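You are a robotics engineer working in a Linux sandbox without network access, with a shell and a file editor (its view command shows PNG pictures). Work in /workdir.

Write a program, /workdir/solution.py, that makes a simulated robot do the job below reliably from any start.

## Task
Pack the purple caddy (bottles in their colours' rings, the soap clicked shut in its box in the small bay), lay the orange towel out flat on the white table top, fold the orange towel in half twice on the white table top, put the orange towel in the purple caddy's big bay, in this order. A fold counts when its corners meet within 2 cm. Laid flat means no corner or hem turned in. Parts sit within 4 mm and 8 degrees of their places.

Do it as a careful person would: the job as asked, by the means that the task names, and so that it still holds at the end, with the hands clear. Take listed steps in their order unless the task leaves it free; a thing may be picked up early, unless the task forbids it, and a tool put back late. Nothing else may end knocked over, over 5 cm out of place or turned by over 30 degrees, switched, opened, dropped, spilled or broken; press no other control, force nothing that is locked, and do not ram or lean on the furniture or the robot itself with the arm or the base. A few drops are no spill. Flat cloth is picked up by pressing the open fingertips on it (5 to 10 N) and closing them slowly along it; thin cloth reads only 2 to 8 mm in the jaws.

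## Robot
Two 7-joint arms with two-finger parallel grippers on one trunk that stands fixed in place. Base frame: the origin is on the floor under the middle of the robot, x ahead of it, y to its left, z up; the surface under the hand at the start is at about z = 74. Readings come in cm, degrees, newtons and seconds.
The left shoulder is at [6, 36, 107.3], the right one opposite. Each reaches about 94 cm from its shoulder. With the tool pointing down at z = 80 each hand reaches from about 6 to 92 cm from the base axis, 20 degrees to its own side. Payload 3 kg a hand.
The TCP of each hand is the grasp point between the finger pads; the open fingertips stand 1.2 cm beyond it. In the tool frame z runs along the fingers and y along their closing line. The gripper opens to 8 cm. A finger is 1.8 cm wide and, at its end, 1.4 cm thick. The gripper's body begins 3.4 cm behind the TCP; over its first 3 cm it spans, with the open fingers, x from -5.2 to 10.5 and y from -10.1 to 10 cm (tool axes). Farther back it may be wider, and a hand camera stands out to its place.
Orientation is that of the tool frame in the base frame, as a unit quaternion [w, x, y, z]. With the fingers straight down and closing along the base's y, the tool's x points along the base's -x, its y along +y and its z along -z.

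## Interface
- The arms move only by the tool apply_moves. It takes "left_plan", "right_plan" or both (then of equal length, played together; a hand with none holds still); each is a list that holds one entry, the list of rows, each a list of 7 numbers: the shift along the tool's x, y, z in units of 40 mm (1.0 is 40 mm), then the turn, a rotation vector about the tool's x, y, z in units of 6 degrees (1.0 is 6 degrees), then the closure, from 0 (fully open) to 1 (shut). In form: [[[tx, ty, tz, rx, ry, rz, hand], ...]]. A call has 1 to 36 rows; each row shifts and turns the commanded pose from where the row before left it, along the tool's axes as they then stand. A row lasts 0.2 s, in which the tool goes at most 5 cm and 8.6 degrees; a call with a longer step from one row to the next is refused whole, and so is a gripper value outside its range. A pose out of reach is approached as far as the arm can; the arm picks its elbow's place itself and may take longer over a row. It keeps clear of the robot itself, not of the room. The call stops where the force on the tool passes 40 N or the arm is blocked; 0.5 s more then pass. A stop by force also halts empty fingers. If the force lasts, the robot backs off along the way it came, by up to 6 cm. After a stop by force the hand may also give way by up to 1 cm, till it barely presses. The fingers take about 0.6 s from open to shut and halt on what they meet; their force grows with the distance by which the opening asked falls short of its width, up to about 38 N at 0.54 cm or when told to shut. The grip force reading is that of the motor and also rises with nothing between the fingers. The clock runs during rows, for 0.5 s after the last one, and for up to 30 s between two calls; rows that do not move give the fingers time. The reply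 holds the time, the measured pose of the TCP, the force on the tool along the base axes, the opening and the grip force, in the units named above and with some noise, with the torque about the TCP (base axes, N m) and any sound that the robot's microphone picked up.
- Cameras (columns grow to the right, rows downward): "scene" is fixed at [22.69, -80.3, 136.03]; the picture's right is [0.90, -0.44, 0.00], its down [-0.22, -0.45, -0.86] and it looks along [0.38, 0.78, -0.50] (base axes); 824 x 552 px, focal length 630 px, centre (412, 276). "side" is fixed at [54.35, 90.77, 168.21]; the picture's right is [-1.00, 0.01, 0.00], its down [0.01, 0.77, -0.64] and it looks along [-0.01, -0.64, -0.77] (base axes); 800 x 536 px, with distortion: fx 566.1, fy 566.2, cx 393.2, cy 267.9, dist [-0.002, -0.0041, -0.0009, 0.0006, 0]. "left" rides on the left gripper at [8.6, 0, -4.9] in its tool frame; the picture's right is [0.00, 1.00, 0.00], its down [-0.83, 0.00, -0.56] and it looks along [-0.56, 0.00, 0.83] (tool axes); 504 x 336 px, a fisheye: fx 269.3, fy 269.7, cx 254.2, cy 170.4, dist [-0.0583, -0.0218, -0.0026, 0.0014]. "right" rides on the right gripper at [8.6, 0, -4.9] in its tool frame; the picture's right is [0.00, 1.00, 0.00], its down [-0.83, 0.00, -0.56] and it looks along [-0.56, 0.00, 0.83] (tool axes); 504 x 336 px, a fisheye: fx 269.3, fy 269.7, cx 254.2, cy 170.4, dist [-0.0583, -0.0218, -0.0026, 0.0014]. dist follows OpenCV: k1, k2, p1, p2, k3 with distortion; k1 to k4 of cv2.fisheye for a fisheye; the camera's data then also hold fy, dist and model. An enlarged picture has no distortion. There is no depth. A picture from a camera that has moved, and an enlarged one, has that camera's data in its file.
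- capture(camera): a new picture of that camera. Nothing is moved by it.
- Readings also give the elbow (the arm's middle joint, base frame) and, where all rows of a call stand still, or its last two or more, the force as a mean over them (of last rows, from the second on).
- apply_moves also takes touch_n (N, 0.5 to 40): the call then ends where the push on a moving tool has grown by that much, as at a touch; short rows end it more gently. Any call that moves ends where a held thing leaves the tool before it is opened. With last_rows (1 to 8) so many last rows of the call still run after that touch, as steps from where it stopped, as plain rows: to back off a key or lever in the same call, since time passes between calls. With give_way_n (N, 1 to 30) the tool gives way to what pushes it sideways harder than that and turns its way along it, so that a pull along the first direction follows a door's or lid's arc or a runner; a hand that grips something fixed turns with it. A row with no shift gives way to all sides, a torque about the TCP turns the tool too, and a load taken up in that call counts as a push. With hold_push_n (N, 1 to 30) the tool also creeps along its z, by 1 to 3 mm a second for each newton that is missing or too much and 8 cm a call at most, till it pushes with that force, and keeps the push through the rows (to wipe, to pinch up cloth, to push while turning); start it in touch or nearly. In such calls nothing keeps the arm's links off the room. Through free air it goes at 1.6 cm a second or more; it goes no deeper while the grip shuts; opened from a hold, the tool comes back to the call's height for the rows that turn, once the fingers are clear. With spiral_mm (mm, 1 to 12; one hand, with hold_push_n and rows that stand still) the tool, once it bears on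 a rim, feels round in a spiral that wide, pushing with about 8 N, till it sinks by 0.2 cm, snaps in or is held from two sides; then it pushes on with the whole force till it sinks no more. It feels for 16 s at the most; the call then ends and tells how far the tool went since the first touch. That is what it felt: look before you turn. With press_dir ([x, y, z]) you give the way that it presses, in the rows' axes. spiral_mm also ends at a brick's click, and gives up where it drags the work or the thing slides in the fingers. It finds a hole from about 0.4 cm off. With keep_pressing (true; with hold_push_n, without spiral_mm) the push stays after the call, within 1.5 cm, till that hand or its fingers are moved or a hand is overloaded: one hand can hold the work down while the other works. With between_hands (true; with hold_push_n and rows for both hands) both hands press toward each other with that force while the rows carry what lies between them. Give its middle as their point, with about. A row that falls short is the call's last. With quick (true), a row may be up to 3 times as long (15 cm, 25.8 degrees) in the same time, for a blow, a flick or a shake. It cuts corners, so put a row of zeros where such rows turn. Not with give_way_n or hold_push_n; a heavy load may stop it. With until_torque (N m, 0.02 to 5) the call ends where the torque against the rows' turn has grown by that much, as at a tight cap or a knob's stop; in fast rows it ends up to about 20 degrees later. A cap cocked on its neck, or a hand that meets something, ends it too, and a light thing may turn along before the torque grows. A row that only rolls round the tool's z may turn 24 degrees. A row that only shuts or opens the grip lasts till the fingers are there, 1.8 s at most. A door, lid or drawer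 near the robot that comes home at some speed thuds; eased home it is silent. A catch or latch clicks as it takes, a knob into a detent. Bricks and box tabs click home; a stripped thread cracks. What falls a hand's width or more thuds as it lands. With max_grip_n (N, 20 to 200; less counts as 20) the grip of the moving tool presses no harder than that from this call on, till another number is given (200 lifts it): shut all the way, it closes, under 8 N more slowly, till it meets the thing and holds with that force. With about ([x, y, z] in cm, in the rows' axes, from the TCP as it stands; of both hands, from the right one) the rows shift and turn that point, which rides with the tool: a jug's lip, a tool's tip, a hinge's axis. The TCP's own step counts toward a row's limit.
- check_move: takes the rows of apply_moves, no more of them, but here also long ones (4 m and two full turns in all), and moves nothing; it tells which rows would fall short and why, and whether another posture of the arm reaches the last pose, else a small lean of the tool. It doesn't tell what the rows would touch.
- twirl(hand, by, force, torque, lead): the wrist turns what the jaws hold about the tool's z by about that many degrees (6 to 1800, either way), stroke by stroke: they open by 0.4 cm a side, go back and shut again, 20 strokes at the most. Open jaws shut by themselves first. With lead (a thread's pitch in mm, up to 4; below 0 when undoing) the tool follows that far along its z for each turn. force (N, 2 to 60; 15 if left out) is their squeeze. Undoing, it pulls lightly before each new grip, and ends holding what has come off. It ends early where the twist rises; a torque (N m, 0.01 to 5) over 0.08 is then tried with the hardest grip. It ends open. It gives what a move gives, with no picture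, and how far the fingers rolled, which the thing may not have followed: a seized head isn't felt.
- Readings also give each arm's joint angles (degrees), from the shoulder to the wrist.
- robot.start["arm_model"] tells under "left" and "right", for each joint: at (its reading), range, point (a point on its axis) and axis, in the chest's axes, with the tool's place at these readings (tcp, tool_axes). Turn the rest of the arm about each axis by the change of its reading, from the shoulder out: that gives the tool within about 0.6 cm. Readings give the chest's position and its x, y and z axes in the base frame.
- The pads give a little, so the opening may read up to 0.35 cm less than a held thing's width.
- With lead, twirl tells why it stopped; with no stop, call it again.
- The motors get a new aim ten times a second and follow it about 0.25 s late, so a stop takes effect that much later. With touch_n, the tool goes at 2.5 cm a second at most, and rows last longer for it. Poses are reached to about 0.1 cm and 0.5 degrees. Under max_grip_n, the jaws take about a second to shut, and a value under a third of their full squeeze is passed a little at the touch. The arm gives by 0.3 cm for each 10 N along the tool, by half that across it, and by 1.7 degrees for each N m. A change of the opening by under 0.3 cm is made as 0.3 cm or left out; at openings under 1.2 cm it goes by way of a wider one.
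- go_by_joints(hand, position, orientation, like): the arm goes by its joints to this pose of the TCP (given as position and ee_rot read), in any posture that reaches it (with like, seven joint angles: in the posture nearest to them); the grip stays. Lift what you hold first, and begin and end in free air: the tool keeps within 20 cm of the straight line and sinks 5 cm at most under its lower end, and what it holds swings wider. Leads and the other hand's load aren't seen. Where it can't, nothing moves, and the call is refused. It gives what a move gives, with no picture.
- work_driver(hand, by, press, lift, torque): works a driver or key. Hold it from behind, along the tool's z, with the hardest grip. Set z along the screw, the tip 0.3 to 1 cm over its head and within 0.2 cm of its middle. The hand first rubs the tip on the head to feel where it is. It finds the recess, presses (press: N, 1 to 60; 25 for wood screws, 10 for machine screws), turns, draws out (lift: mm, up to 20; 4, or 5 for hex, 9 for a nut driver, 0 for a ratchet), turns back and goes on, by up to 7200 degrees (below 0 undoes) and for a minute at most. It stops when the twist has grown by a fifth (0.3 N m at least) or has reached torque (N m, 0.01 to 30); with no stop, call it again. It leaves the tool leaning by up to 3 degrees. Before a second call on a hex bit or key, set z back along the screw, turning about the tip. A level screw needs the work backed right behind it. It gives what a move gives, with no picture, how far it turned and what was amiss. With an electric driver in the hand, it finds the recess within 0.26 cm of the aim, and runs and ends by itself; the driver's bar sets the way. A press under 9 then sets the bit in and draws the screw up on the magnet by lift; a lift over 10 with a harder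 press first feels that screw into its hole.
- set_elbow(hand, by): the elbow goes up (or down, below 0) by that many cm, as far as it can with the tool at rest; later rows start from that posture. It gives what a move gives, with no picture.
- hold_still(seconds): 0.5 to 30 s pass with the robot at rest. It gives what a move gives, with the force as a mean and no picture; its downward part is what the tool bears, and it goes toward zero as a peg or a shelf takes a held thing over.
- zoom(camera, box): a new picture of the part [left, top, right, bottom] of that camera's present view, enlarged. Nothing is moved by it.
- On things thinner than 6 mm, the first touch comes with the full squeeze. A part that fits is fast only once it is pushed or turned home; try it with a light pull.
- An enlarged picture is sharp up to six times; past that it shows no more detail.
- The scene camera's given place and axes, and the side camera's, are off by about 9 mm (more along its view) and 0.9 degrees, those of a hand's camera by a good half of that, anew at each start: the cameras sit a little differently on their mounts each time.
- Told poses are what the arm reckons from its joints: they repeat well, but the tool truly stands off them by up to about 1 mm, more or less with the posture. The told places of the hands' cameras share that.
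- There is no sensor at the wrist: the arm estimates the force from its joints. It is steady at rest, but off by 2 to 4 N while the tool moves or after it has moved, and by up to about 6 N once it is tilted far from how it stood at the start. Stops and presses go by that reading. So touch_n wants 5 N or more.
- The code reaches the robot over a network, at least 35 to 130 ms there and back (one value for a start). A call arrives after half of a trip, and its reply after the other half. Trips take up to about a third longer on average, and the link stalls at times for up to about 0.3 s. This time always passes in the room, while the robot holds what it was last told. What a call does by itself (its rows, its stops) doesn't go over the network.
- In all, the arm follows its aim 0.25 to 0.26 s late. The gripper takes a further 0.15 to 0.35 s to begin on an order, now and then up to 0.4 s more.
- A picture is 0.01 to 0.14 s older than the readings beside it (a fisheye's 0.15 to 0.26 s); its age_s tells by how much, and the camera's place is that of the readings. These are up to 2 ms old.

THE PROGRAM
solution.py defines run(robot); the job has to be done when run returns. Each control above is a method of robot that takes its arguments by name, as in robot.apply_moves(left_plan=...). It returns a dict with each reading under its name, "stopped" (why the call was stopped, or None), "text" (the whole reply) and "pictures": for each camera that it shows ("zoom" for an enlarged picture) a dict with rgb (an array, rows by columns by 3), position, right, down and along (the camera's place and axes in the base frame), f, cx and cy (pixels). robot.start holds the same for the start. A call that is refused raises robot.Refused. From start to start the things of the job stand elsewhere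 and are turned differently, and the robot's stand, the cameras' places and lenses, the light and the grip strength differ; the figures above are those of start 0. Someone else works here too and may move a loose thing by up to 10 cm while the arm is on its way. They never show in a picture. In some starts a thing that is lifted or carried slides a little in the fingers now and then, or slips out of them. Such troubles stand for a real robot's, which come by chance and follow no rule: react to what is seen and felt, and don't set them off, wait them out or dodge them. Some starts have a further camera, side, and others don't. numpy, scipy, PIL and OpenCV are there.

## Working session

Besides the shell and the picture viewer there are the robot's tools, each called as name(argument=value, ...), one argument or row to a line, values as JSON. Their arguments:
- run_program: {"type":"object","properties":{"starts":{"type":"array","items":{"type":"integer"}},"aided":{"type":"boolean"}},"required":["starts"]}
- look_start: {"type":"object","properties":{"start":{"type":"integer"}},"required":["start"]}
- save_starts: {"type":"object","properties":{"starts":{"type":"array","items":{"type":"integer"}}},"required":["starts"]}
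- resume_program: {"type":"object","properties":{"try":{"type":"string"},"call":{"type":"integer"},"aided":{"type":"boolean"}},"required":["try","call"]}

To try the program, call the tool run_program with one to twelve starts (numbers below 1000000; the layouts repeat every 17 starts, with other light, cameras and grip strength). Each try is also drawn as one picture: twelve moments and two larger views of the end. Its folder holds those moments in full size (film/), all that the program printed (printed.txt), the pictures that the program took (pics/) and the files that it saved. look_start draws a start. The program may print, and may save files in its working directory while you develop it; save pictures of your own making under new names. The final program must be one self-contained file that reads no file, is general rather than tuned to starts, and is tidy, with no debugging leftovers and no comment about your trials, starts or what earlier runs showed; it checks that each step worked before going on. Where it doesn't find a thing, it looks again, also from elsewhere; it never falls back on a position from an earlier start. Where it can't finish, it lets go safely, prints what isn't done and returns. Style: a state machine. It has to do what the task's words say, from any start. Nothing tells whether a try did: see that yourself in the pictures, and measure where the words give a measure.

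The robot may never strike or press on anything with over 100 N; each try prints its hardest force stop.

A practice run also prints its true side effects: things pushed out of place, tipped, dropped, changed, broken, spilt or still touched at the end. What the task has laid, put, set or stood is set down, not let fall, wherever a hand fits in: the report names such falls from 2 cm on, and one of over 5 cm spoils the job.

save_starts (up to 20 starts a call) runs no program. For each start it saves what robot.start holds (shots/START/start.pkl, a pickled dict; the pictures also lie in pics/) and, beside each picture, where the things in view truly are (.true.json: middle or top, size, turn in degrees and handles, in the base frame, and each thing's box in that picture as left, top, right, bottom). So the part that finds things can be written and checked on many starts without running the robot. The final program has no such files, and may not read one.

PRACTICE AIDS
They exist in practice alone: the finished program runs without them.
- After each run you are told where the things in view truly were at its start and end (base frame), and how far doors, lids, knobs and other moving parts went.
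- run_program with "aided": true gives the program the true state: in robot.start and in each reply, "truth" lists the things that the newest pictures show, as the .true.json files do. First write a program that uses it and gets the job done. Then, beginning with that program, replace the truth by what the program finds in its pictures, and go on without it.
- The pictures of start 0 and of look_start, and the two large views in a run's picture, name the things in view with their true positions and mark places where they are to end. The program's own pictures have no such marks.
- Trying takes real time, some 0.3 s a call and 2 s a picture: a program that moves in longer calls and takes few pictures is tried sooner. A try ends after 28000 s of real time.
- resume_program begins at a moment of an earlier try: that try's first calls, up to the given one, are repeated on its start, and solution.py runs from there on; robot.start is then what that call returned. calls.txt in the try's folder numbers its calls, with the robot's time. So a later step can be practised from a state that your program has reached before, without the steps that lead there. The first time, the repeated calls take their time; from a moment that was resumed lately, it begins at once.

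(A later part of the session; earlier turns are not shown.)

run_program(
  starts=[1012,1013,1014,1015,1016,1017,1018,1019,1020,1021,1022,1023],
)

```text
start 1012: the program ran to its end; ended at 1106 s after 563 calls; force stops 0; side effects: none; picture: runs/141_start1012/film.png
truly, at the start (base frame, cm): soap box middle [54.0, 41.7, 75.8], turned 8.0 degrees; soap bar middle [71.9, 38.0, 75.7], turned -63.0 degrees; shampoo bottle middle [62.9, 40.0, 79.5], turned -51.0 degrees; rinse bottle middle [42.8, 39.5, 79.5], turned 130.0 degrees; soap box lid middle [52.5, 32.3, 75.3], turned -173.0 degrees; orange towel middle [63.8, 10.4, 76.4], its own corners [[56.8, 21.2, 75.2], [64.8, 10.8, 74.3], [73.7, -1.3, 74.3], [59.1, 17.3, 78.7]], 24% lying open; purple caddy's big bay top [61.4, -25.0, 74.5], turned -90.0 degrees; bath caddy middle [58.0, -25.0, 76.9], turned -90.0 degrees
truly, at the end (base frame, cm): soap box middle [41.8, -18.8, 76.3], turned -90.0 degrees; soap bar middle [41.8, -18.8, 77.4], turned -91.0 degrees; shampoo bottle middle [41.7, -26.8, 80.0], turned -112.0 degrees; rinse bottle middle [41.7, -32.9, 80.0], turned 80.0 degrees; soap box lid middle [41.8, -18.8, 78.9], turned 90.0 degrees; orange towel middle [62.3, -24.9, 75.9], its own corners [[73.3, -30.7, 75.5], [72.8, -31.1, 76.3], [73.3, -28.8, 74.8], [73.6, -28.8, 75.3]], 26% lying open; white table top top [68.5, 7.5, 74.0], turned -90.0 degrees; purple caddy's big bay top [61.4, -25.0, 74.5], turned -90.0 degrees; bath caddy middle [58.0, -25.0, 76.9], turned -90.0 degrees; floor fan vanes middle [68.8, 76.8, 99.0], turned to 0.0 degrees (shut 0.0, open 180.0)
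truly, parts that move: floor fan vanes turns from 0 (shut) to 180 (open) degrees: 0 at the start, 0 to 0 on the way, 0 at the end
PACK_BOTTLE: the left hand did not get to [ 46.6 -30.7  89.4]: stopped in row 31 (left hand): the held thing left the tool; the commanded pose is now the measured one
PACK_SOAP: the left hand did not get to [56.9 42.  83.6]: stopped in row 15 (left hand): the held thing left the tool; the commanded pose is now the measured one
REVIEW_TABLE: the jaws read 0.0 cm, not 1.6, round the soap
PACK_SOAP: the soap is not where it was
PUT_LID_ON: the lid does not go down on the box
REVIEW_TABLE: the jaws read 0.0 cm, not 5.6, round the lid
SPREAD: the right hand has no hold of the towel
The job is done.

start 1013: the program ran to its end; ended at 876 s after 409 calls; force stops 0; side effects: none; picture: runs/141_start1013/film.png
truly, at the start (base frame, cm): soap box middle [36.3, 16.4, 75.8], turned 89.0 degrees; soap bar middle [48.9, 10.4, 75.7], turned -120.0 degrees; shampoo bottle middle [27.6, 19.6, 79.5], turned 165.0 degrees; rinse bottle middle [61.0, 9.2, 79.5], turned -73.0 degrees; soap box lid middle [33.1, 4.7, 75.3], turned -167.0 degrees; orange towel middle [50.8, -20.5, 76.6], its own corners [[43.9, -11.3, 74.8], [51.8, -19.5, 74.3], [60.9, -31.7, 74.3], [45.8, -13.0, 78.8]], 22% lying open; white table top top [58.5, -17.5, 74.0], turned -90.0 degrees; purple caddy's big bay top [51.4, -50.0, 74.5], turned -90.0 degrees; bath caddy middle [48.0, -50.0, 76.9], turned -90.0 degrees; floor fan vanes middle [58.8, 51.9, 99.0], turned to 0.0 degrees (shut 0.0, open 180.0)
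truly, at the end (base frame, cm): soap box middle [31.9, -43.7, 76.3], turned -90.0 degrees; soap bar middle [31.8, -43.6, 77.4], turned 89.0 degrees; shampoo bottle middle [31.7, -51.7, 80.0], turned 147.0 degrees; rinse bottle middle [31.5, -58.0, 80.0], turned -157.0 degrees; soap box lid middle [31.9, -43.7, 78.9], turned 90.0 degrees; orange towel middle [51.9, -50.8, 75.9], its own corners [[62.7, -55.3, 77.9], [62.6, -55.5, 76.3], [62.7, -55.0, 75.0], [61.9, -55.9, 74.8]], 26% lying open; white table top top [58.5, -17.5, 74.0], turned -90.0 degrees; purple caddy's big bay top [51.4, -50.0, 74.5], turned -90.0 degrees; floor fan vanes middle [58.8, 51.9, 99.0], turned to 0.0 degrees (shut 0.0, open 180.0); bath caddy middle [48.0, -50.0, 76.9], turned -90.0 degrees
truly, parts that move: floor fan vanes turns from 0 (shut) to 180 (open) degrees: 0 at the start, 0 to 0 on the way, 0 at the end
The job is done.

start 1014: the program ran to its end; ended at 825 s after 402 calls; force stops 0; side effects: none; picture: runs/141_start1014/film.png
truly, at the start (base frame, cm): soap box middle [37.4, 25.1, 75.8], turned 1.0 degrees; soap bar middle [49.8, 21.4, 75.7], turned -28.0 degrees; shampoo bottle middle [45.6, 28.5, 79.5], turned -105.0 degrees; rinse bottle middle [39.9, 19.0, 79.5], turned -89.0 degrees; soap box lid middle [66.1, 21.1, 75.3], turned -50.0 degrees; orange towel middle [46.2, 0.0, 76.4], its own corners [[42.3, 12.4, 74.3], [47.2, 0.3, 74.3], [52.8, -13.3, 74.3], [42.7, 7.7, 77.7]], 24% lying open; white table top top [63.5, -2.5, 74.0], turned -90.0 degrees; purple caddy's big bay top [56.4, -35.0, 74.5], turned -90.0 degrees; bath caddy middle [53.0, -35.0, 76.9], turned -90.0 degrees
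truly, at the end (base frame, cm): soap box middle [36.3, -28.6, 76.3], turned 90.0 degrees; soap bar middle [36.3, -28.7, 77.4], turned 90.0 degrees; shampoo bottle middle [36.5, -36.7, 80.0], turned 40.0 degrees; rinse bottle middle [36.3, -43.0, 80.0], turned -176.0 degrees; soap box lid middle [36.3, -28.6, 79.0], turned 90.0 degrees; orange towel middle [56.8, -35.3, 75.7], its own corners [[67.8, -41.0, 75.9], [67.3, -41.1, 76.7], [68.0, -39.8, 74.8], [68.6, -40.8, 75.3]], 26% lying open; white table top top [63.5, -2.5, 74.0], turned -90.0 degrees; purple caddy's big bay top [56.3, -35.0, 74.5], turned -90.0 degrees; floor fan vanes middle [63.8, 66.9, 99.0], turned to 0.0 degrees (shut 0.0, open 180.0); bath caddy middle [52.9, -34.9, 76.9], turned -90.0 degrees
truly, parts that move: floor fan vanes turns from 0 (shut) to 180 (open) degrees: 0 at the start, 0 to 0 on the way, 0 at the end
SPREAD: the right hand has no hold of the towel
The job is done.

start 1015: the program ran to its end; ended at 855 s after 448 calls; force stops 0; side effects: none; picture: runs/141_start1015/film.png
truly, at the start (base frame, cm): soap box middle [55.0, 32.8, 75.8], turned -12.0 degrees; soap bar middle [74.1, 29.1, 75.7], turned -34.0 degrees; shampoo bottle middle [45.6, 34.3, 79.5], turned -95.0 degrees; rinse bottle middle [47.4, 22.0, 79.5], turned -108.0 degrees; soap box lid middle [59.0, 24.1, 75.3], turned -169.0 degrees; orange towel middle [59.9, -3.5, 76.6], its own corners [[59.6, 9.9, 75.1], [61.3, -3.0, 74.3], [64.9, -17.6, 74.3], [52.3, -1.7, 76.3]], 23% lying open; white table top top [73.5, -2.5, 74.0], turned -90.0 degrees; purple caddy's big bay top [66.4, -35.0, 74.5], turned -90.0 degrees; bath caddy middle [63.0, -35.0, 76.9], turned -90.0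 degrees; floor fan vanes middle [73.8, 66.9, 99.0], turned to 0.0 degrees (shut 0.0, open 180.0)
truly, at the end (base frame, cm): soap box middle [46.4, -29.0, 76.3], turned -90.0 degrees; soap bar middle [46.4, -29.2, 77.4], turned -90.0 degrees; shampoo bottle middle [46.6, -36.8, 80.0], turned -129.0 degrees; rinse bottle middle [46.6, -43.1, 80.0], turned -180.0 degrees; soap box lid middle [46.4, -29.0, 78.9], turned 90.0 degrees; orange towel middle [67.3, -35.7, 75.9], its own corners [[77.7, -40.5, 76.0], [77.6, -40.3, 76.8], [78.2, -40.3, 74.8], [77.7, -40.4, 75.4]], 25% lying open; white table top top [73.5, -2.5, 74.0], turned -90.0 degrees; purple caddy's big bay top [66.4, -35.0, 74.5], turned -90.0 degrees; bath caddy middle [63.0, -35.0, 76.9], turned -90.0 degrees
truly, parts that move: floor fan vanes turns from 0 (shut) to 180 (open) degrees: 0 at the start, 0 to 0 on the way, 0 at the end
PACK_BOTTLE: the right hand did not get to [ 50.7 -40.6  89.4]: stopped in row 4 (right hand): the held thing left the tool; the commanded pose is now the measured one
PACK_BOTTLE: the right hand did not get to [ 50.7 -40.6  89.4]: stopped in row 8 (right hand): the held thing left the tool; the commanded pose is now the measured one
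PACK_SOAP: the left hand did not get to [57.9 32.1 83.6]: stopped in row 8 (left hand): the held thing left the tool; the commanded pose is now the measured one
The job is done.

start 1016: the program ran to its end; ended at 834 s after 411 calls; force stops 0; side effects: none; picture: runs/141_start1016/film.png
truly, at the start (base frame, cm): soap box middle [60.3, 29.3, 75.8], turned 27.0 degrees; soap bar middle [72.9, 17.4, 75.7], turned -144.0 degrees; shampoo bottle middle [40.0, 30.7, 79.5], turned -102.0 degrees; rinse bottle middle [44.7, 22.3, 79.5], turned 45.0 degrees; soap box lid middle [54.5, 16.1, 75.3], turned 132.0 degrees; orange towel middle [58.6, -9.2, 76.5], its own corners [[49.3, -1.8, 74.8], [59.6, -7.9, 74.3], [71.0, -18.1, 74.3], [52.6, -3.4, 80.4]], 22% lying open; white table top top [68.5, -7.5, 74.0], turned -90.0 degrees; purple caddy's big bay top [61.4, -40.0, 74.5], turned -90.0 degrees; bath caddy middle [58.0, -40.0, 76.9], turned -90.0 degrees; floor fan vanes middle [68.8, 61.9, 99.0], turned to 0.0 degrees (shut 0.0, open 180.0)
truly, at the end (base frame, cm): soap box middle [41.6, -34.0, 76.3], turned -90.0 degrees; soap bar middle [41.7, -33.8, 77.4], turned -90.0 degrees; shampoo bottle middle [41.6, -42.0, 80.0], turned -176.0 degrees; rinse bottle middle [41.5, -48.1, 80.0], turned -24.0 degrees; soap box lid middle [41.6, -34.0, 78.9], turned 90.0 degrees; orange towel middle [61.8, -40.5, 75.7], its own corners [[72.6, -45.2, 76.5], [73.1, -45.5, 75.9], [73.7, -45.7, 75.2], [72.8, -46.0, 74.8]], 26% lying open; white table top top [68.5, -7.5, 74.0], turned -90.0 degrees; purple caddy's big bay top [61.4, -40.0, 74.5], turned -90.0 degrees; floor fan vanes middle [68.8, 61.9, 99.0], turned to 0.0 degrees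 (shut 0.0, open 180.0); bath caddy middle [58.0, -40.0, 76.9], turned -90.0 degrees
truly, parts that move: floor fan vanes turns from 0 (shut) to 180 (open) degrees: 0 at the start, 0 to 0 on the way, 0 at the end
The job is done.

start 1017: the program ran to its end; ended at 1026 s after 494 calls; force stops 0; side effects: none; picture: runs/141_start1017/film.png
truly, at the start (base frame, cm): soap box middle [44.3, 39.3, 75.8], turned 15.0 degrees; soap bar middle [66.6, 24.2, 75.7], turned 148.0 degrees; shampoo bottle middle [34.3, 39.0, 79.5], turned 176.0 degrees; rinse bottle middle [39.4, 26.3, 79.5], turned -3.0 degrees; soap box lid middle [55.6, 29.5, 75.3], turned 165.0 degrees; orange towel middle [60.9, 5.6, 76.5], its own corners [[53.9, 16.6, 75.0], [61.7, 6.2, 74.4], [70.8, -6.1, 74.3], [56.6, 12.6, 78.8]], 23% lying open; white table top top [63.5, 2.5, 74.0], turned -90.0 degrees; purple caddy's big bay top [56.4, -30.0, 74.5], turned -90.0 degrees; bath caddy middle [53.0, -30.0, 76.9], turned -90.0 degrees; floor fan vanes middle [63.8, 71.9, 99.0], turned to 0.0 degrees (shut 0.0, open 180.0)
truly, at the end (base frame, cm): soap box middle [36.6, -23.8, 76.3], turned -90.0 degrees; soap bar middle [36.6, -23.8, 77.4], turned 90.0 degrees; shampoo bottle middle [36.6, -31.7, 80.0], turned -174.0 degrees; rinse bottle middle [36.4, -38.0, 80.0], turned -10.0 degrees; soap box lid middle [36.6, -23.8, 78.9], turned 90.0 degrees; orange towel middle [57.1, -29.8, 75.7], its own corners [[68.0, -35.3, 76.0], [67.7, -34.5, 76.6], [68.6, -35.5, 74.8], [68.4, -35.9, 75.4]], 26% lying open; white table top top [63.5, 2.5, 74.0], turned -90.0 degrees; purple caddy's big bay top [56.3, -30.0, 74.5], turned -90.0 degrees; floor fan vanes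 middle [63.8, 71.9, 99.0], turned to 0.0 degrees (shut 0.0, open 180.0); bath caddy middle [52.9, -30.0, 76.9], turned -90.0 degrees
truly, parts that move: floor fan vanes turns from 0 (shut) to 180 (open) degrees: 0 at the start, 0 to 0 on the way, 0 at the end
PACK_BOTTLE: the left hand did not get to [ 32.4 -34.2  89.4]: stopped in row 4 (left hand): the held thing left the tool; the commanded pose is now the measured one
The job is done.

start 1018: the program ran to its end; ended at 1084 s after 509 calls; force stops 0; side effects: none; picture: runs/141_start1018/film.png
truly, at the start (base frame, cm): soap box middle [51.2, 28.7, 75.8], turned -12.0 degrees; soap bar middle [67.0, 23.4, 75.7], turned 162.0 degrees; shampoo bottle middle [27.6, 28.4, 79.5], turned 68.0 degrees; rinse bottle middle [29.6, 18.4, 79.5], turned -133.0 degrees; soap box lid middle [57.6, 16.2, 75.3], turned -97.0 degrees; orange towel middle [46.7, -7.2, 76.3], its own corners [[46.5, 5.0, 75.7], [47.6, -6.4, 74.3], [49.7, -22.5, 75.0], [46.2, 2.1, 77.8]], 25% lying open; white table top top [58.5, -7.5, 74.0], turned -90.0 degrees; purple caddy's big bay top [51.4, -40.0, 74.5], turned -90.0 degrees; bath caddy middle [48.0, -40.0, 76.9], turned -90.0 degrees; floor fan vanes middle [58.8, 61.9, 99.0], turned to 0.0 degrees (shut 0.0, open 180.0)
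truly, at the end (base frame, cm): soap box middle [31.8, -33.5, 76.3], turned -89.0 degrees; soap bar middle [31.7, -33.4, 77.4], turned 91.0 degrees; shampoo bottle middle [31.6, -41.8, 80.0], turned 74.0 degrees; rinse bottle middle [31.6, -47.9, 80.0], turned -149.0 degrees; soap box lid middle [31.8, -33.5, 78.9], turned -89.0 degrees; orange towel middle [52.9, -40.8, 76.0], its own corners [[62.6, -46.3, 75.7], [62.7, -46.6, 76.8], [61.9, -46.0, 74.8], [62.4, -46.0, 75.1]], 24% lying open; white table top top [58.5, -7.5, 74.0], turned -90.0 degrees; purple caddy's big bay top [51.4, -40.0, 74.5], turned -90.0 degrees; floor fan vanes middle [58.8, 61.9, 99.0], turned to 0.0 degrees (shut 0.0, open 180.0); bath caddy middle [48.0, -40.0, 76.9], turned -90.0 degrees
truly, parts that move: floor fan vanes turns from 0 (shut) to 180 (open) degrees: 0 at the start, 0 to 0 on the way, 0 at the end
SPREAD: the right hand has no hold of the towel
SPREAD: the right hand has no hold of the towel
The job is done.

start 1019: the program ran to its end; ended at 794 s after 389 calls; force stops 0; side effects: none; picture: runs/141_start1019/film.png
truly, at the start (base frame, cm): soap box middle [52.9, 22.0, 75.8], turned 5.0 degrees; soap bar middle [67.2, 22.0, 75.7], turned 78.0 degrees; shampoo bottle middle [33.8, 31.6, 79.5], turned 27.0 degrees; rinse bottle middle [70.8, 32.1, 79.5], turned 55.0 degrees; soap box lid middle [41.2, 21.2, 75.3], turned -60.0 degrees; orange towel middle [47.7, -5.3, 76.5], its own corners [[39.4, 3.6, 75.8], [48.6, -4.2, 74.3], [58.6, -15.8, 74.3], [42.7, 1.5, 79.5]], 22% lying open; white table top top [63.5, -2.5, 74.0], turned -90.0 degrees; purple caddy's big bay top [56.4, -35.0, 74.5], turned -90.0 degrees; bath caddy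 middle [53.0, -35.0, 76.9], turned -90.0 degrees
truly, at the end (base frame, cm): soap box middle [36.8, -28.8, 76.3], turned 90.0 degrees; soap bar middle [36.5, -28.8, 77.4], turned -90.0 degrees; shampoo bottle middle [36.6, -37.0, 80.0], turned 8.0 degrees; rinse bottle middle [36.6, -43.2, 80.0], turned -69.0 degrees; soap box lid middle [36.8, -28.8, 78.9], turned 90.0 degrees; orange towel middle [56.8, -35.9, 75.7], its own corners [[68.6, -40.4, 75.3], [68.1, -40.6, 74.8], [68.1, -40.2, 76.5], [68.4, -40.6, 75.9]], 26% lying open; white table top top [63.5, -2.5, 74.0], turned -90.0 degrees; purple caddy's big bay top [56.4, -35.0, 74.5], turned -90.0 degrees; floor fan vanes middle [63.8, 66.9, 99.0], turned to 0.0 degrees (shut 0.0, open 180.0); bath caddy middle [53.0, -35.0, 76.9], turned -90.0 degrees
truly, parts that move: floor fan vanes turns from 0 (shut) to 180 (open) degrees: 0 at the start, 0 to 0 on the way, 0 at the end
The job is done.

start 1020: the program ran to its end; ended at 1019 s after 457 calls; force stops 0; side effects: none; picture: runs/141_start1020/film.png
truly, at the start (base frame, cm): soap box middle [48.9, 44.8, 75.8], turned 101.0 degrees; soap bar middle [59.1, 49.7, 75.7], turned 12.0 degrees; shampoo bottle middle [39.5, 53.9, 79.5], turned -143.0 degrees; rinse bottle middle [40.2, 32.2, 79.5], turned 154.0 degrees; soap box lid middle [60.2, 36.6, 75.3], turned 179.0 degrees; orange towel middle [62.9, 10.8, 76.5], its own corners [[58.4, 23.5, 75.6], [63.6, 11.7, 74.3], [70.8, -1.9, 74.3], [59.1, 18.1, 79.2]], 24% lying open; white table top top [68.5, 12.5, 74.0], turned -90.0 degrees; purple caddy's big bay top [61.4, -20.0, 74.5], turned -90.0 degrees; bath caddy middle [58.0, -20.0, 76.9], turned -90.0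 degrees
truly, at the end (base frame, cm): soap box middle [41.7, -13.5, 76.3], turned 90.0 degrees; soap bar middle [41.8, -13.4, 77.4], turned -90.0 degrees; shampoo bottle middle [41.7, -21.8, 80.0], turned 29.0 degrees; rinse bottle middle [41.6, -27.9, 80.0], turned 101.0 degrees; soap box lid middle [41.7, -13.5, 78.9], turned 90.0 degrees; orange towel middle [62.3, -19.7, 75.6], its own corners [[73.4, -25.0, 74.8], [73.6, -25.2, 75.4], [73.3, -25.1, 76.0], [73.1, -24.1, 76.6]], 26% lying open; white table top top [68.5, 12.5, 74.0], turned -90.0 degrees; purple caddy's big bay top [61.4, -20.0, 74.5], turned -90.0 degrees; bath caddy middle [58.0, -20.0, 76.9], turned -90.0 degrees; floor fan vanes middle [68.8, 81.9, 99.0], turned to 0.0 degrees (shut 0.0, open 180.0)
truly, parts that move: floor fan vanes turns from 0 (shut) to 180 (open) degrees: 0 at the start, 0 to 0 on the way, 0 at the end
SPREAD: the left hand did not get to [ 38.8  42.4 110. ]: stopped in row 3 (right hand): the held thing left the tool; the commanded pose is now the measured one
The job is done.

start 1021: the program ran to its end; ended at 994 s after 483 calls; force stops 0; side effects: none; picture: runs/141_start1021/film.png
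truly, at the start (base frame, cm): soap box middle [63.3, 25.2, 75.8], turned 122.0 degrees; soap bar middle [78.8, 27.1, 75.7], turned 25.0 degrees; shampoo bottle middle [42.2, 25.0, 79.5], turned 119.0 degrees; rinse bottle middle [53.7, 26.7, 79.5], turned -72.0 degrees; soap box lid middle [44.3, 13.5, 75.3], turned 47.0 degrees; orange towel middle [59.1, -8.5, 76.2], its own corners [[54.5, 3.9, 74.4], [60.7, -8.2, 74.3], [68.2, -21.4, 74.4], [54.5, -0.7, 77.3]], 26% lying open; white table top top [68.5, -7.5, 74.0], turned -90.0 degrees; purple caddy's big bay top [61.4, -40.0, 74.5], turned -90.0 degrees; bath caddy middle [58.0, -40.0, 76.9], turned -90.0 degrees; floor fan vanes middle [68.8, 61.9, 99.0], turned to 0.0 degrees (shut 0.0, open 180.0)
truly, at the end (base frame, cm): soap box middle [41.7, -33.8, 76.3], turned 91.0 degrees; soap bar middle [41.7, -33.8, 77.4], turned -89.0 degrees; shampoo bottle middle [41.7, -41.9, 80.0], turned 59.0 degrees; rinse bottle middle [41.5, -48.1, 80.0], turned -140.0 degrees; soap box lid middle [41.7, -33.9, 79.0], turned 91.0 degrees; orange towel middle [62.6, -40.5, 75.9], its own corners [[72.7, -45.4, 76.5], [73.1, -46.3, 75.8], [73.1, -46.3, 75.2], [72.3, -46.3, 74.8]], 25% lying open; white table top top [68.5, -7.5, 74.0], turned -90.0 degrees; purple caddy's big bay top [61.4, -40.0, 74.5], turned -90.0 degrees; floor fan vanes middle [68.8, 61.9, 99.0], turned to 0.0 degrees (shut 0.0, open 180.0); bath caddy middle [58.0, -40.0, 76.9], turned -90.0 degrees
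truly, parts that move: floor fan vanes turns from 0 (shut) to 180 (open) degrees: 0 at the start, 0 to 0 on the way, 0 at the end
PACK_BOTTLE: the right hand did not get to [ 46.3 -46.9  92. ]: stopped in row 10 (right hand): the held thing left the tool; the commanded pose is now the measured one
PACK_BOTTLE: the right hand did not get to [ 45.  -38.6  89.4]: stopped in row 4 (right hand): the held thing left the tool; the commanded pose is now the measured one
The job is done.

start 1022: the program ran to its end; ended at 806 s after 391 calls; force stops 0; side effects: none; picture: runs/141_start1022/film.png
truly, at the start (base frame, cm): soap box middle [51.4, 34.9, 75.8], turned -12.0 degrees; soap bar middle [73.1, 25.6, 75.7], turned -133.0 degrees; shampoo bottle middle [43.6, 25.5, 79.5], turned 110.0 degrees; rinse bottle middle [31.4, 27.0, 79.5], turned 14.0 degrees; soap box lid middle [62.8, 23.7, 75.3], turned -96.0 degrees; orange towel middle [56.9, 0.7, 76.5], its own corners [[52.0, 12.7, 74.8], [57.7, 1.5, 74.3], [64.4, -11.9, 74.3], [52.9, 8.1, 78.4]], 23% lying open; white table top top [63.5, -2.5, 74.0], turned -90.0 degrees; purple caddy's big bay top [56.4, -35.0, 74.5], turned -90.0 degrees; bath caddy middle [53.0, -35.0, 76.9], turned -90.0 degrees; floor fan vanes middle [63.8, 66.9, 99.0], turned to 0.0 degrees (shut 0.0, open 180.0)
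truly, at the end (base frame, cm): soap box middle [36.6, -28.8, 76.3], turned -90.0 degrees; soap bar middle [36.7, -28.6, 77.4], turned -90.0 degrees; shampoo bottle middle [36.5, -36.8, 80.0], turned 93.0 degrees; rinse bottle middle [36.6, -42.9, 80.0], turned -26.0 degrees; soap box lid middle [36.6, -28.8, 78.9], turned -90.0 degrees; orange towel middle [56.7, -35.5, 75.7], its own corners [[68.0, -40.7, 75.9], [67.7, -40.8, 76.8], [67.6, -40.0, 74.8], [68.8, -39.9, 75.3]], 27% lying open; white table top top [63.5, -2.5, 74.0], turned -90.0 degrees; purple caddy's big bay top [56.4, -34.9, 74.5], turned -90.0 degrees; floor fan vanes middle [63.8, 66.9, 99.0], turned to 0.0 degrees (shut 0.0, open 180.0); bath caddy middle [53.0, -34.9, 76.9], turned -90.0 degrees
truly, parts that move: floor fan vanes turns from 0 (shut) to 180 (open) degrees: 0 at the start, 0 to 0 on the way, 0 at the end
PACK_SOAP: the left hand did not get to [54.4 34.2 82.6]: stopped in row 12 (left hand): the held thing left the tool; the commanded pose is now the measured one
REVIEW_TABLE: the jaws read 0.0 cm, not 2.2, round the soap
The job is done.

start 1023: the program ran to its end; ended at 1513 s after 711 calls; force stops 0; side effects: none; picture: runs/141_start1023/film.png
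truly, at the start (base frame, cm): soap box middle [73.4, 23.1, 75.8], turned -35.0 degrees; soap bar middle [58.6, 8.7, 75.7], turned -72.0 degrees; shampoo bottle middle [54.7, 26.7, 79.5], turned -95.0 degrees; rinse bottle middle [56.0, 16.6, 79.5], turned 175.0 degrees; soap box lid middle [85.7, 10.8, 75.3], turned 31.0 degrees; orange towel middle [78.3, -13.0, 76.5], its own corners [[72.3, -1.7, 76.2], [79.3, -12.3, 74.3], [87.0, -24.9, 74.3], [73.7, -5.2, 78.3]], 23% lying open; purple caddy's big bay top [76.4, -45.0, 74.5], turned -90.0 degrees; bath caddy middle [73.0, -45.0, 76.9], turned -90.0 degrees
truly, at the end (base frame, cm): soap box middle [56.4, -39.0, 76.3], turned 90.0 degrees; soap bar middle [56.5, -39.1, 77.4], turned 91.0 degrees; shampoo bottle middle [56.7, -47.0, 80.0], turned -156.0 degrees; rinse bottle middle [56.5, -53.2, 80.0], turned 108.0 degrees; soap box lid middle [56.4, -39.0, 79.0], turned -90.0 degrees; orange towel middle [76.9, -45.7, 75.7], its own corners [[88.0, -50.3, 74.8], [88.9, -50.1, 75.4], [88.0, -51.0, 76.0], [87.9, -50.6, 76.5]], 26% lying open; white table top top [83.5, -12.5, 74.0], turned -90.0 degrees; purple caddy's big bay top [76.4, -45.0, 74.5], turned -90.0 degrees; bath caddy middle [73.0, -45.0, 76.9], turned -90.0 degrees
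truly, parts that move: floor fan vanes turns from 0 (shut) to 180 (open) degrees: 0 at the start, 0 to 0 on the way, 0 at the end
PACK_SOAP: the left hand did not get to [75.8 21.5 82.6]: stopped in row 12 (left hand): the held thing left the tool; the commanded pose is now the measured one
SPREAD: the right hand has no hold of the towel
FOLD: the towel's corners do not meet
The job is done.
```

```bash
cd /workdir; cat > /tmp/e.txt <<'E'
1012 [[73.3, -30.7, 75.5], [72.8, -31.1, 76.3], [73.3, -28.8, 74.8], [73.6, -28.8, 75.3]]
1013 [[62.7, -55.3, 77.9], [62.6, -55.5, 76.3], [62.7, -55.0, 75.0], [61.9, -55.9, 74.8]]
1014 [[67.8, -41.0, 75.9], [67.3, -41.1, 76.7], [68.0, -39.8, 74.8], [68.6, -40.8, 75.3]]
1015 [[77.7, -40.5, 76.0], [77.6, -40.3, 76.8], [78.2, -40.3, 74.8], [77.7, -40.4, 75.4]]
1016 [[72.6, -45.2, 76.5], [73.1, -45.5, 75.9], [73.7, -45.7, 75.2], [72.8, -46.0, 74.8]]
1017 [[68.0, -35.3, 76.0], [67.7, -34.5, 76.6], [68.6, -35.5, 74.8], [68.4, -35.9, 75.4]]
1018 [[62.6, -46.3, 75.7], [62.7, -46.6, 76.8], [61.9, -46.0, 74.8], [62.4, -46.0, 75.1]]
1019 [[68.6, -40.4, 75.3], [68.1, -40.6, 74.8], [68.1, -40.2, 76.5], [68.4, -40.6, 75.9]]
1020 [[73.4, -25.0, 74.8], [73.6, -25.2, 75.4], [73.3, -25.1, 76.0], [73.1, -24.1, 76.6]]
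1021 [[72.7, -45.4, 76.5], [73.1, -46.3, 75.8], [73.1, -46.3, 75.2], [72.3, -46.3, 74.8]]
1022 [[68.0, -40.7, 75.9], [67.7, -40.8, 76.8], [67.6, -40.0, 74.8], [68.8, -39.9, 75.3]]
1023 [[88.0, -50.3, 74.8], [88.9, -50.1, 75.4], [88.0, -51.0, 76.0], [87.9, -50.6, 76.5]]
E
python3 endsp.py /tmp/e.txt; cat endsp.py fq.py stw.py; ls runs/141_start1012 runs/141_start1012/film
```

```text
1012 flat 2.44 3D 2.79  pairs 12 0.3 34 0.6 23 1.9 14 2.4 [[0.3, 0.0, 0.5], [0.0, -1.9, 0.7], [-0.5, -2.3, 1.5]]
1013 flat 1.20 3D 3.26  pairs 12 1.2 34 0.2 23 0.5 14 1.0 [[0.8, 0.9, 0.2], [0.7, 0.4, 1.5], [0.8, 0.6, 3.1]]
1014 flat 1.48 3D 2.41  pairs 12 1.2 34 0.5 23 0.8 14 1.5 [[0.6, -1.0, 0.5], [-0.2, -1.2, 1.1], [-0.7, -1.3, 1.9]]
1015 flat 0.60 3D 2.09  pairs 12 0.5 34 0.2 23 0.1 14 0.6 [[-0.5, -0.1, 0.6], [-0.5, -0.2, 1.2], [-0.6, 0.0, 2.0]]
1016 flat 1.21 3D 1.89  pairs 12 0.9 34 0.6 23 0.6 14 0.8 [[0.9, 0.3, 0.4], [0.3, 0.5, 1.1], [-0.2, 0.8, 1.7]]
1017 flat 1.57 3D 2.25  pairs 12 0.4 34 0.9 23 0.7 14 1.3 [[-0.2, -0.4, 0.6], [-0.6, 0.2, 1.2], [-0.9, 1.0, 1.8]]
1018 flat 1.00 3D 2.24  pairs 12 0.5 34 0.3 23 0.4 14 1.0 [[0.5, 0.0, 0.3], [0.7, -0.3, 0.9], [0.8, -0.6, 2.0]]
1019 flat 0.54 3D 1.75  pairs 12 0.5 34 0.5 23 0.3 14 0.4 [[0.5, 0.2, 0.5], [0.3, 0.0, 1.1], [0.0, 0.4, 1.7]]
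1020 flat 1.21 3D 2.03  pairs 12 0.3 34 1.0 23 0.3 14 0.9 [[0.2, -0.2, 0.6], [-0.1, -0.1, 1.2], [-0.3, 0.9, 1.8]]
1021 flat 0.98 3D 1.96  pairs 12 0.8 34 1.0 23 0.0 14 1.0 [[0.8, 0.0, 0.4], [0.8, 0.0, 1.0], [0.4, 0.9, 1.7]]
1022 flat 1.42 3D 2.16  pairs 12 1.2 34 0.3 23 1.1 14 0.8 [[1.2, 0.1, 0.5], [0.4, -0.7, 1.1], [0.1, -0.8, 2.0]]
1023 flat 1.27 3D 1.73  pairs 12 0.9 34 0.4 23 1.3 14 0.3 [[0.9, 0.2, 0.6], [0.0, -0.7, 1.2], [-0.1, -0.3, 1.7]]
import numpy as np,sys,re
T="""1000 [[66.0, -35.2, 76.0], [66.6, -34.2, 77.7], [65.5, -34.7, 74.8], [66.3, -34.2, 75.3]]
1001 [[62.4, -46.1, 75.8], [62.0, -46.0, 76.6], [61.3, -45.1, 74.8], [62.6, -45.3, 75.1]]
1002 [[67.0, -40.7, 76.0], [67.0, -40.5, 77.0], [67.0, -40.7, 74.8], [67.7, -40.7, 75.3]]
1003 [[72.9, -26.0, 75.3], [72.3, -25.5, 74.8], [71.9, -25.0, 76.6], [72.2, -25.8, 76.0]]
1004 [[71.7, -45.3, 76.2], [71.9, -45.6, 75.6], [71.9, -46.1, 75.0], [70.3, -46.6, 74.8]]
1005 [[65.7, -40.9, 78.8], [65.7, -41.0, 79.5], [63.8, -40.3, 75.5], [65.5, -40.7, 77.1]]
1006 [[88.0, -50.2, 76.0], [87.1, -50.4, 76.7], [90.0, -49.7, 74.8], [88.4, -50.7, 75.4]]
1007 [[71.2, -46.0, 75.7], [71.7, -45.8, 76.3], [70.1, -46.3, 74.8], [71.0, -46.3, 75.1]]
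1008 [[71.4, -45.8, 76.7], [71.4, -45.7, 75.6], [70.9, -46.0, 75.3], [70.1, -46.9, 75.0]]
1009 [[82.2, -34.3, 75.7], [82.0, -34.6, 76.6], [81.2, -35.8, 74.8], [82.3, -35.2, 75.1]]
1010 [[77.0, -30.2, 76.0], [76.7, -30.9, 76.9], [77.1, -31.2, 74.8], [77.6, -30.1, 75.4]]
1011 [[76.5, -40.2, 77.4], [76.1, -40.5, 78.3], [77.5, -40.2, 74.8], [77.4, -39.8, 75.4]]"""
if len(sys.argv)>1: T=open(sys.argv[1]).read().strip()
for l in T.splitlines():
    s,c=l.split(' ',1); c=np.array(eval(c)); o=c[np.argsort(c[:,2])]
    d=lambda i,j,n=2:np.linalg.norm((o[i]-o[j])[:n])
    print(s,'flat %.2f'%max(d(i,j) for i in range(4) for j in range(i)),'3D %.2f'%max(d(i,j,3) for i in range(4) for j in range(i)),' pairs 12 %.1f 34 %.1f 23 %.1f 14 %.1f'%(d(0,1),d(2,3),d(1,2),d(0,3)),np.round(o[1:]-o[0],1).tolist())
import sys,re,numpy as np,itertools
def spread(c): 
    c=np.array(c); return max(np.linalg.norm(a[:2]-b[:2]) for a,b in itertools.combinations(c,2)), max(np.linalg.norm(a-b) for a,b in itertools.combinations(c,2))
for s in sys.argv[2:]:
    print('==',s); state=None; seen=False
    for l in open(f'runs/{sys.argv[1]}_start{s}/log.txt'):
        l=l[7:].strip()
        if l.startswith('STATE'):
            if l.split()[1]!='JUDGE_TOWEL': state=l.split()[1]
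            seen=False
        if state in('FOLD','STOW') and l.startswith('pinched'): print('   ',state,'jaws',re.findall(r' w(\S+)',l),end='')
        if state=='FOLD' and l.startswith('cloth') and not seen and 'TRUE' in l:
            m=re.search(r'share (\S+).*sides (\[.*?\]).*TRUE \[.*?(\[\[.*\]\])\]',l)
            if not m: print(l); continue
            seen=True; c=np.array(eval(m[3]))
            if float(m[1])>0.38:
                o=c[np.argsort(c[:,1])]; r,lf=o[:2],o[2:]
                d=[p[np.argmax(p[:,2])]-p[np.argmin(p[:,2])] for p in (lf,r)]
                print(' strip',m[2],'top-bottom L',np.round(d[0],1),'%.1f'%np.linalg.norm(d[0]),'R',np.round(d[1],1),'%.1f'%np.linalg.norm(d[1]))
            else:
                o=c[np.argsort(c[:,2])]
                print(' packet',m[2],'%.2f %.2f'%spread(c),np.round(o[1:]-o[0],1).tolist())
        if l.startswith('TRUE stowed'):
            c=np.array(eval(re.search(r'(\[\[.*\]\])',l)[1])); o=c[np.argsort(c[:,2])]
            print(' stowed %.2f %.2f'%spread(c),np.round(o[1:]-o[0],1).tolist())
        if l.startswith('stowed'): print(' ',l[l.index(']]')+2:],end='')
import sys,glob,re,numpy as np
sp=lambda c:max(np.linalg.norm(a[:2]-b[:2]) for a in c for b in c)
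for r in sys.argv[1:]:
  for d in sorted(glob.glob(f'runs/{r}_start*')):
    try: L=open(d+'/log.txt').read().splitlines()
    except Exception: continue
    b=None; w=[]
    def out(res):
        o=b[np.argsort(b[:,2])]
        print(d[5:], 'Db %.2f'%(tcp[1]-o[0,1]+1.32), 'y',np.round(o[1:,1]-o[0,1],1).tolist(),'x',np.round(o[1:,0]-o[0,0],1).tolist(),'ax %.1f'%(tcp[0]-o[0,0]),'w',w,'%.1f ->'%sp(b),res)
    for l in L:
        l=l[7:].strip()
        if l.startswith('NOW before'): b=np.array(eval(re.search(r'(\[\[.*\]\])',l)[1])); w=[]; tcp=None
        if b is not None and sp(b)<6:
            if l.startswith('pinched') and ' r [' in l: tcp=np.array(eval(re.search(r' r (\[.*?\])',l)[1])); w=[float(re.search(r' w(\S+)',l)[1])]
            if l.startswith('over the bay') and tcp is not None: w.append(float(re.search(r' w(\S+)',l)[1]))
            if l.startswith('TRUE stowed') and tcp is not None:
                c=np.array(eval(re.search(r'(\[\[.*\]\])',l)[1])); o=c[np.argsort(b[:,2])]
                out('%.1f %s'%(sp(c),np.round(o[1:,:2]-o[0,:2],1).tolist())); b=None
            elif 'SETBACK' in l and tcp is not None: out(l[:110]); b=None
runs/141_start1012:
calls.txt
film
film.png
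hang35.png
log.txt
pics
printed.txt
solution.py
t01_over.png
t02_over.png
t03_close.png
t04_close.png
t05_close.png
t06_over.png
t07_close.png
t08_over.png
t09_close.png
t10_close.png
t11_close.png
t12_over.png
t13_close.png
t14_over.png
t15_close.png
t16_over.png
t17_over.png
t18_close.png
t19_close.png
t20_close.png
t21_close.png
t22_over.png
t23_over.png
t24_close.png
t25_close.png
t26_close.png
t27_close.png
t28_over.png
t29_over.png
t30_close.png
t31_close.png
t32_close.png
t33_over.png
t34_over.png
t35_close.png
t36_over.png
world.pkl

runs/141_start1012/film:
00_0s.png
01_37s.png
02_81s.png
03_125s.png
04_178s.png
05_250s.png
06_361s.png
07_497s.png
08_690s.png
09_809s.png
10_948s.png
11_1106s.png
```

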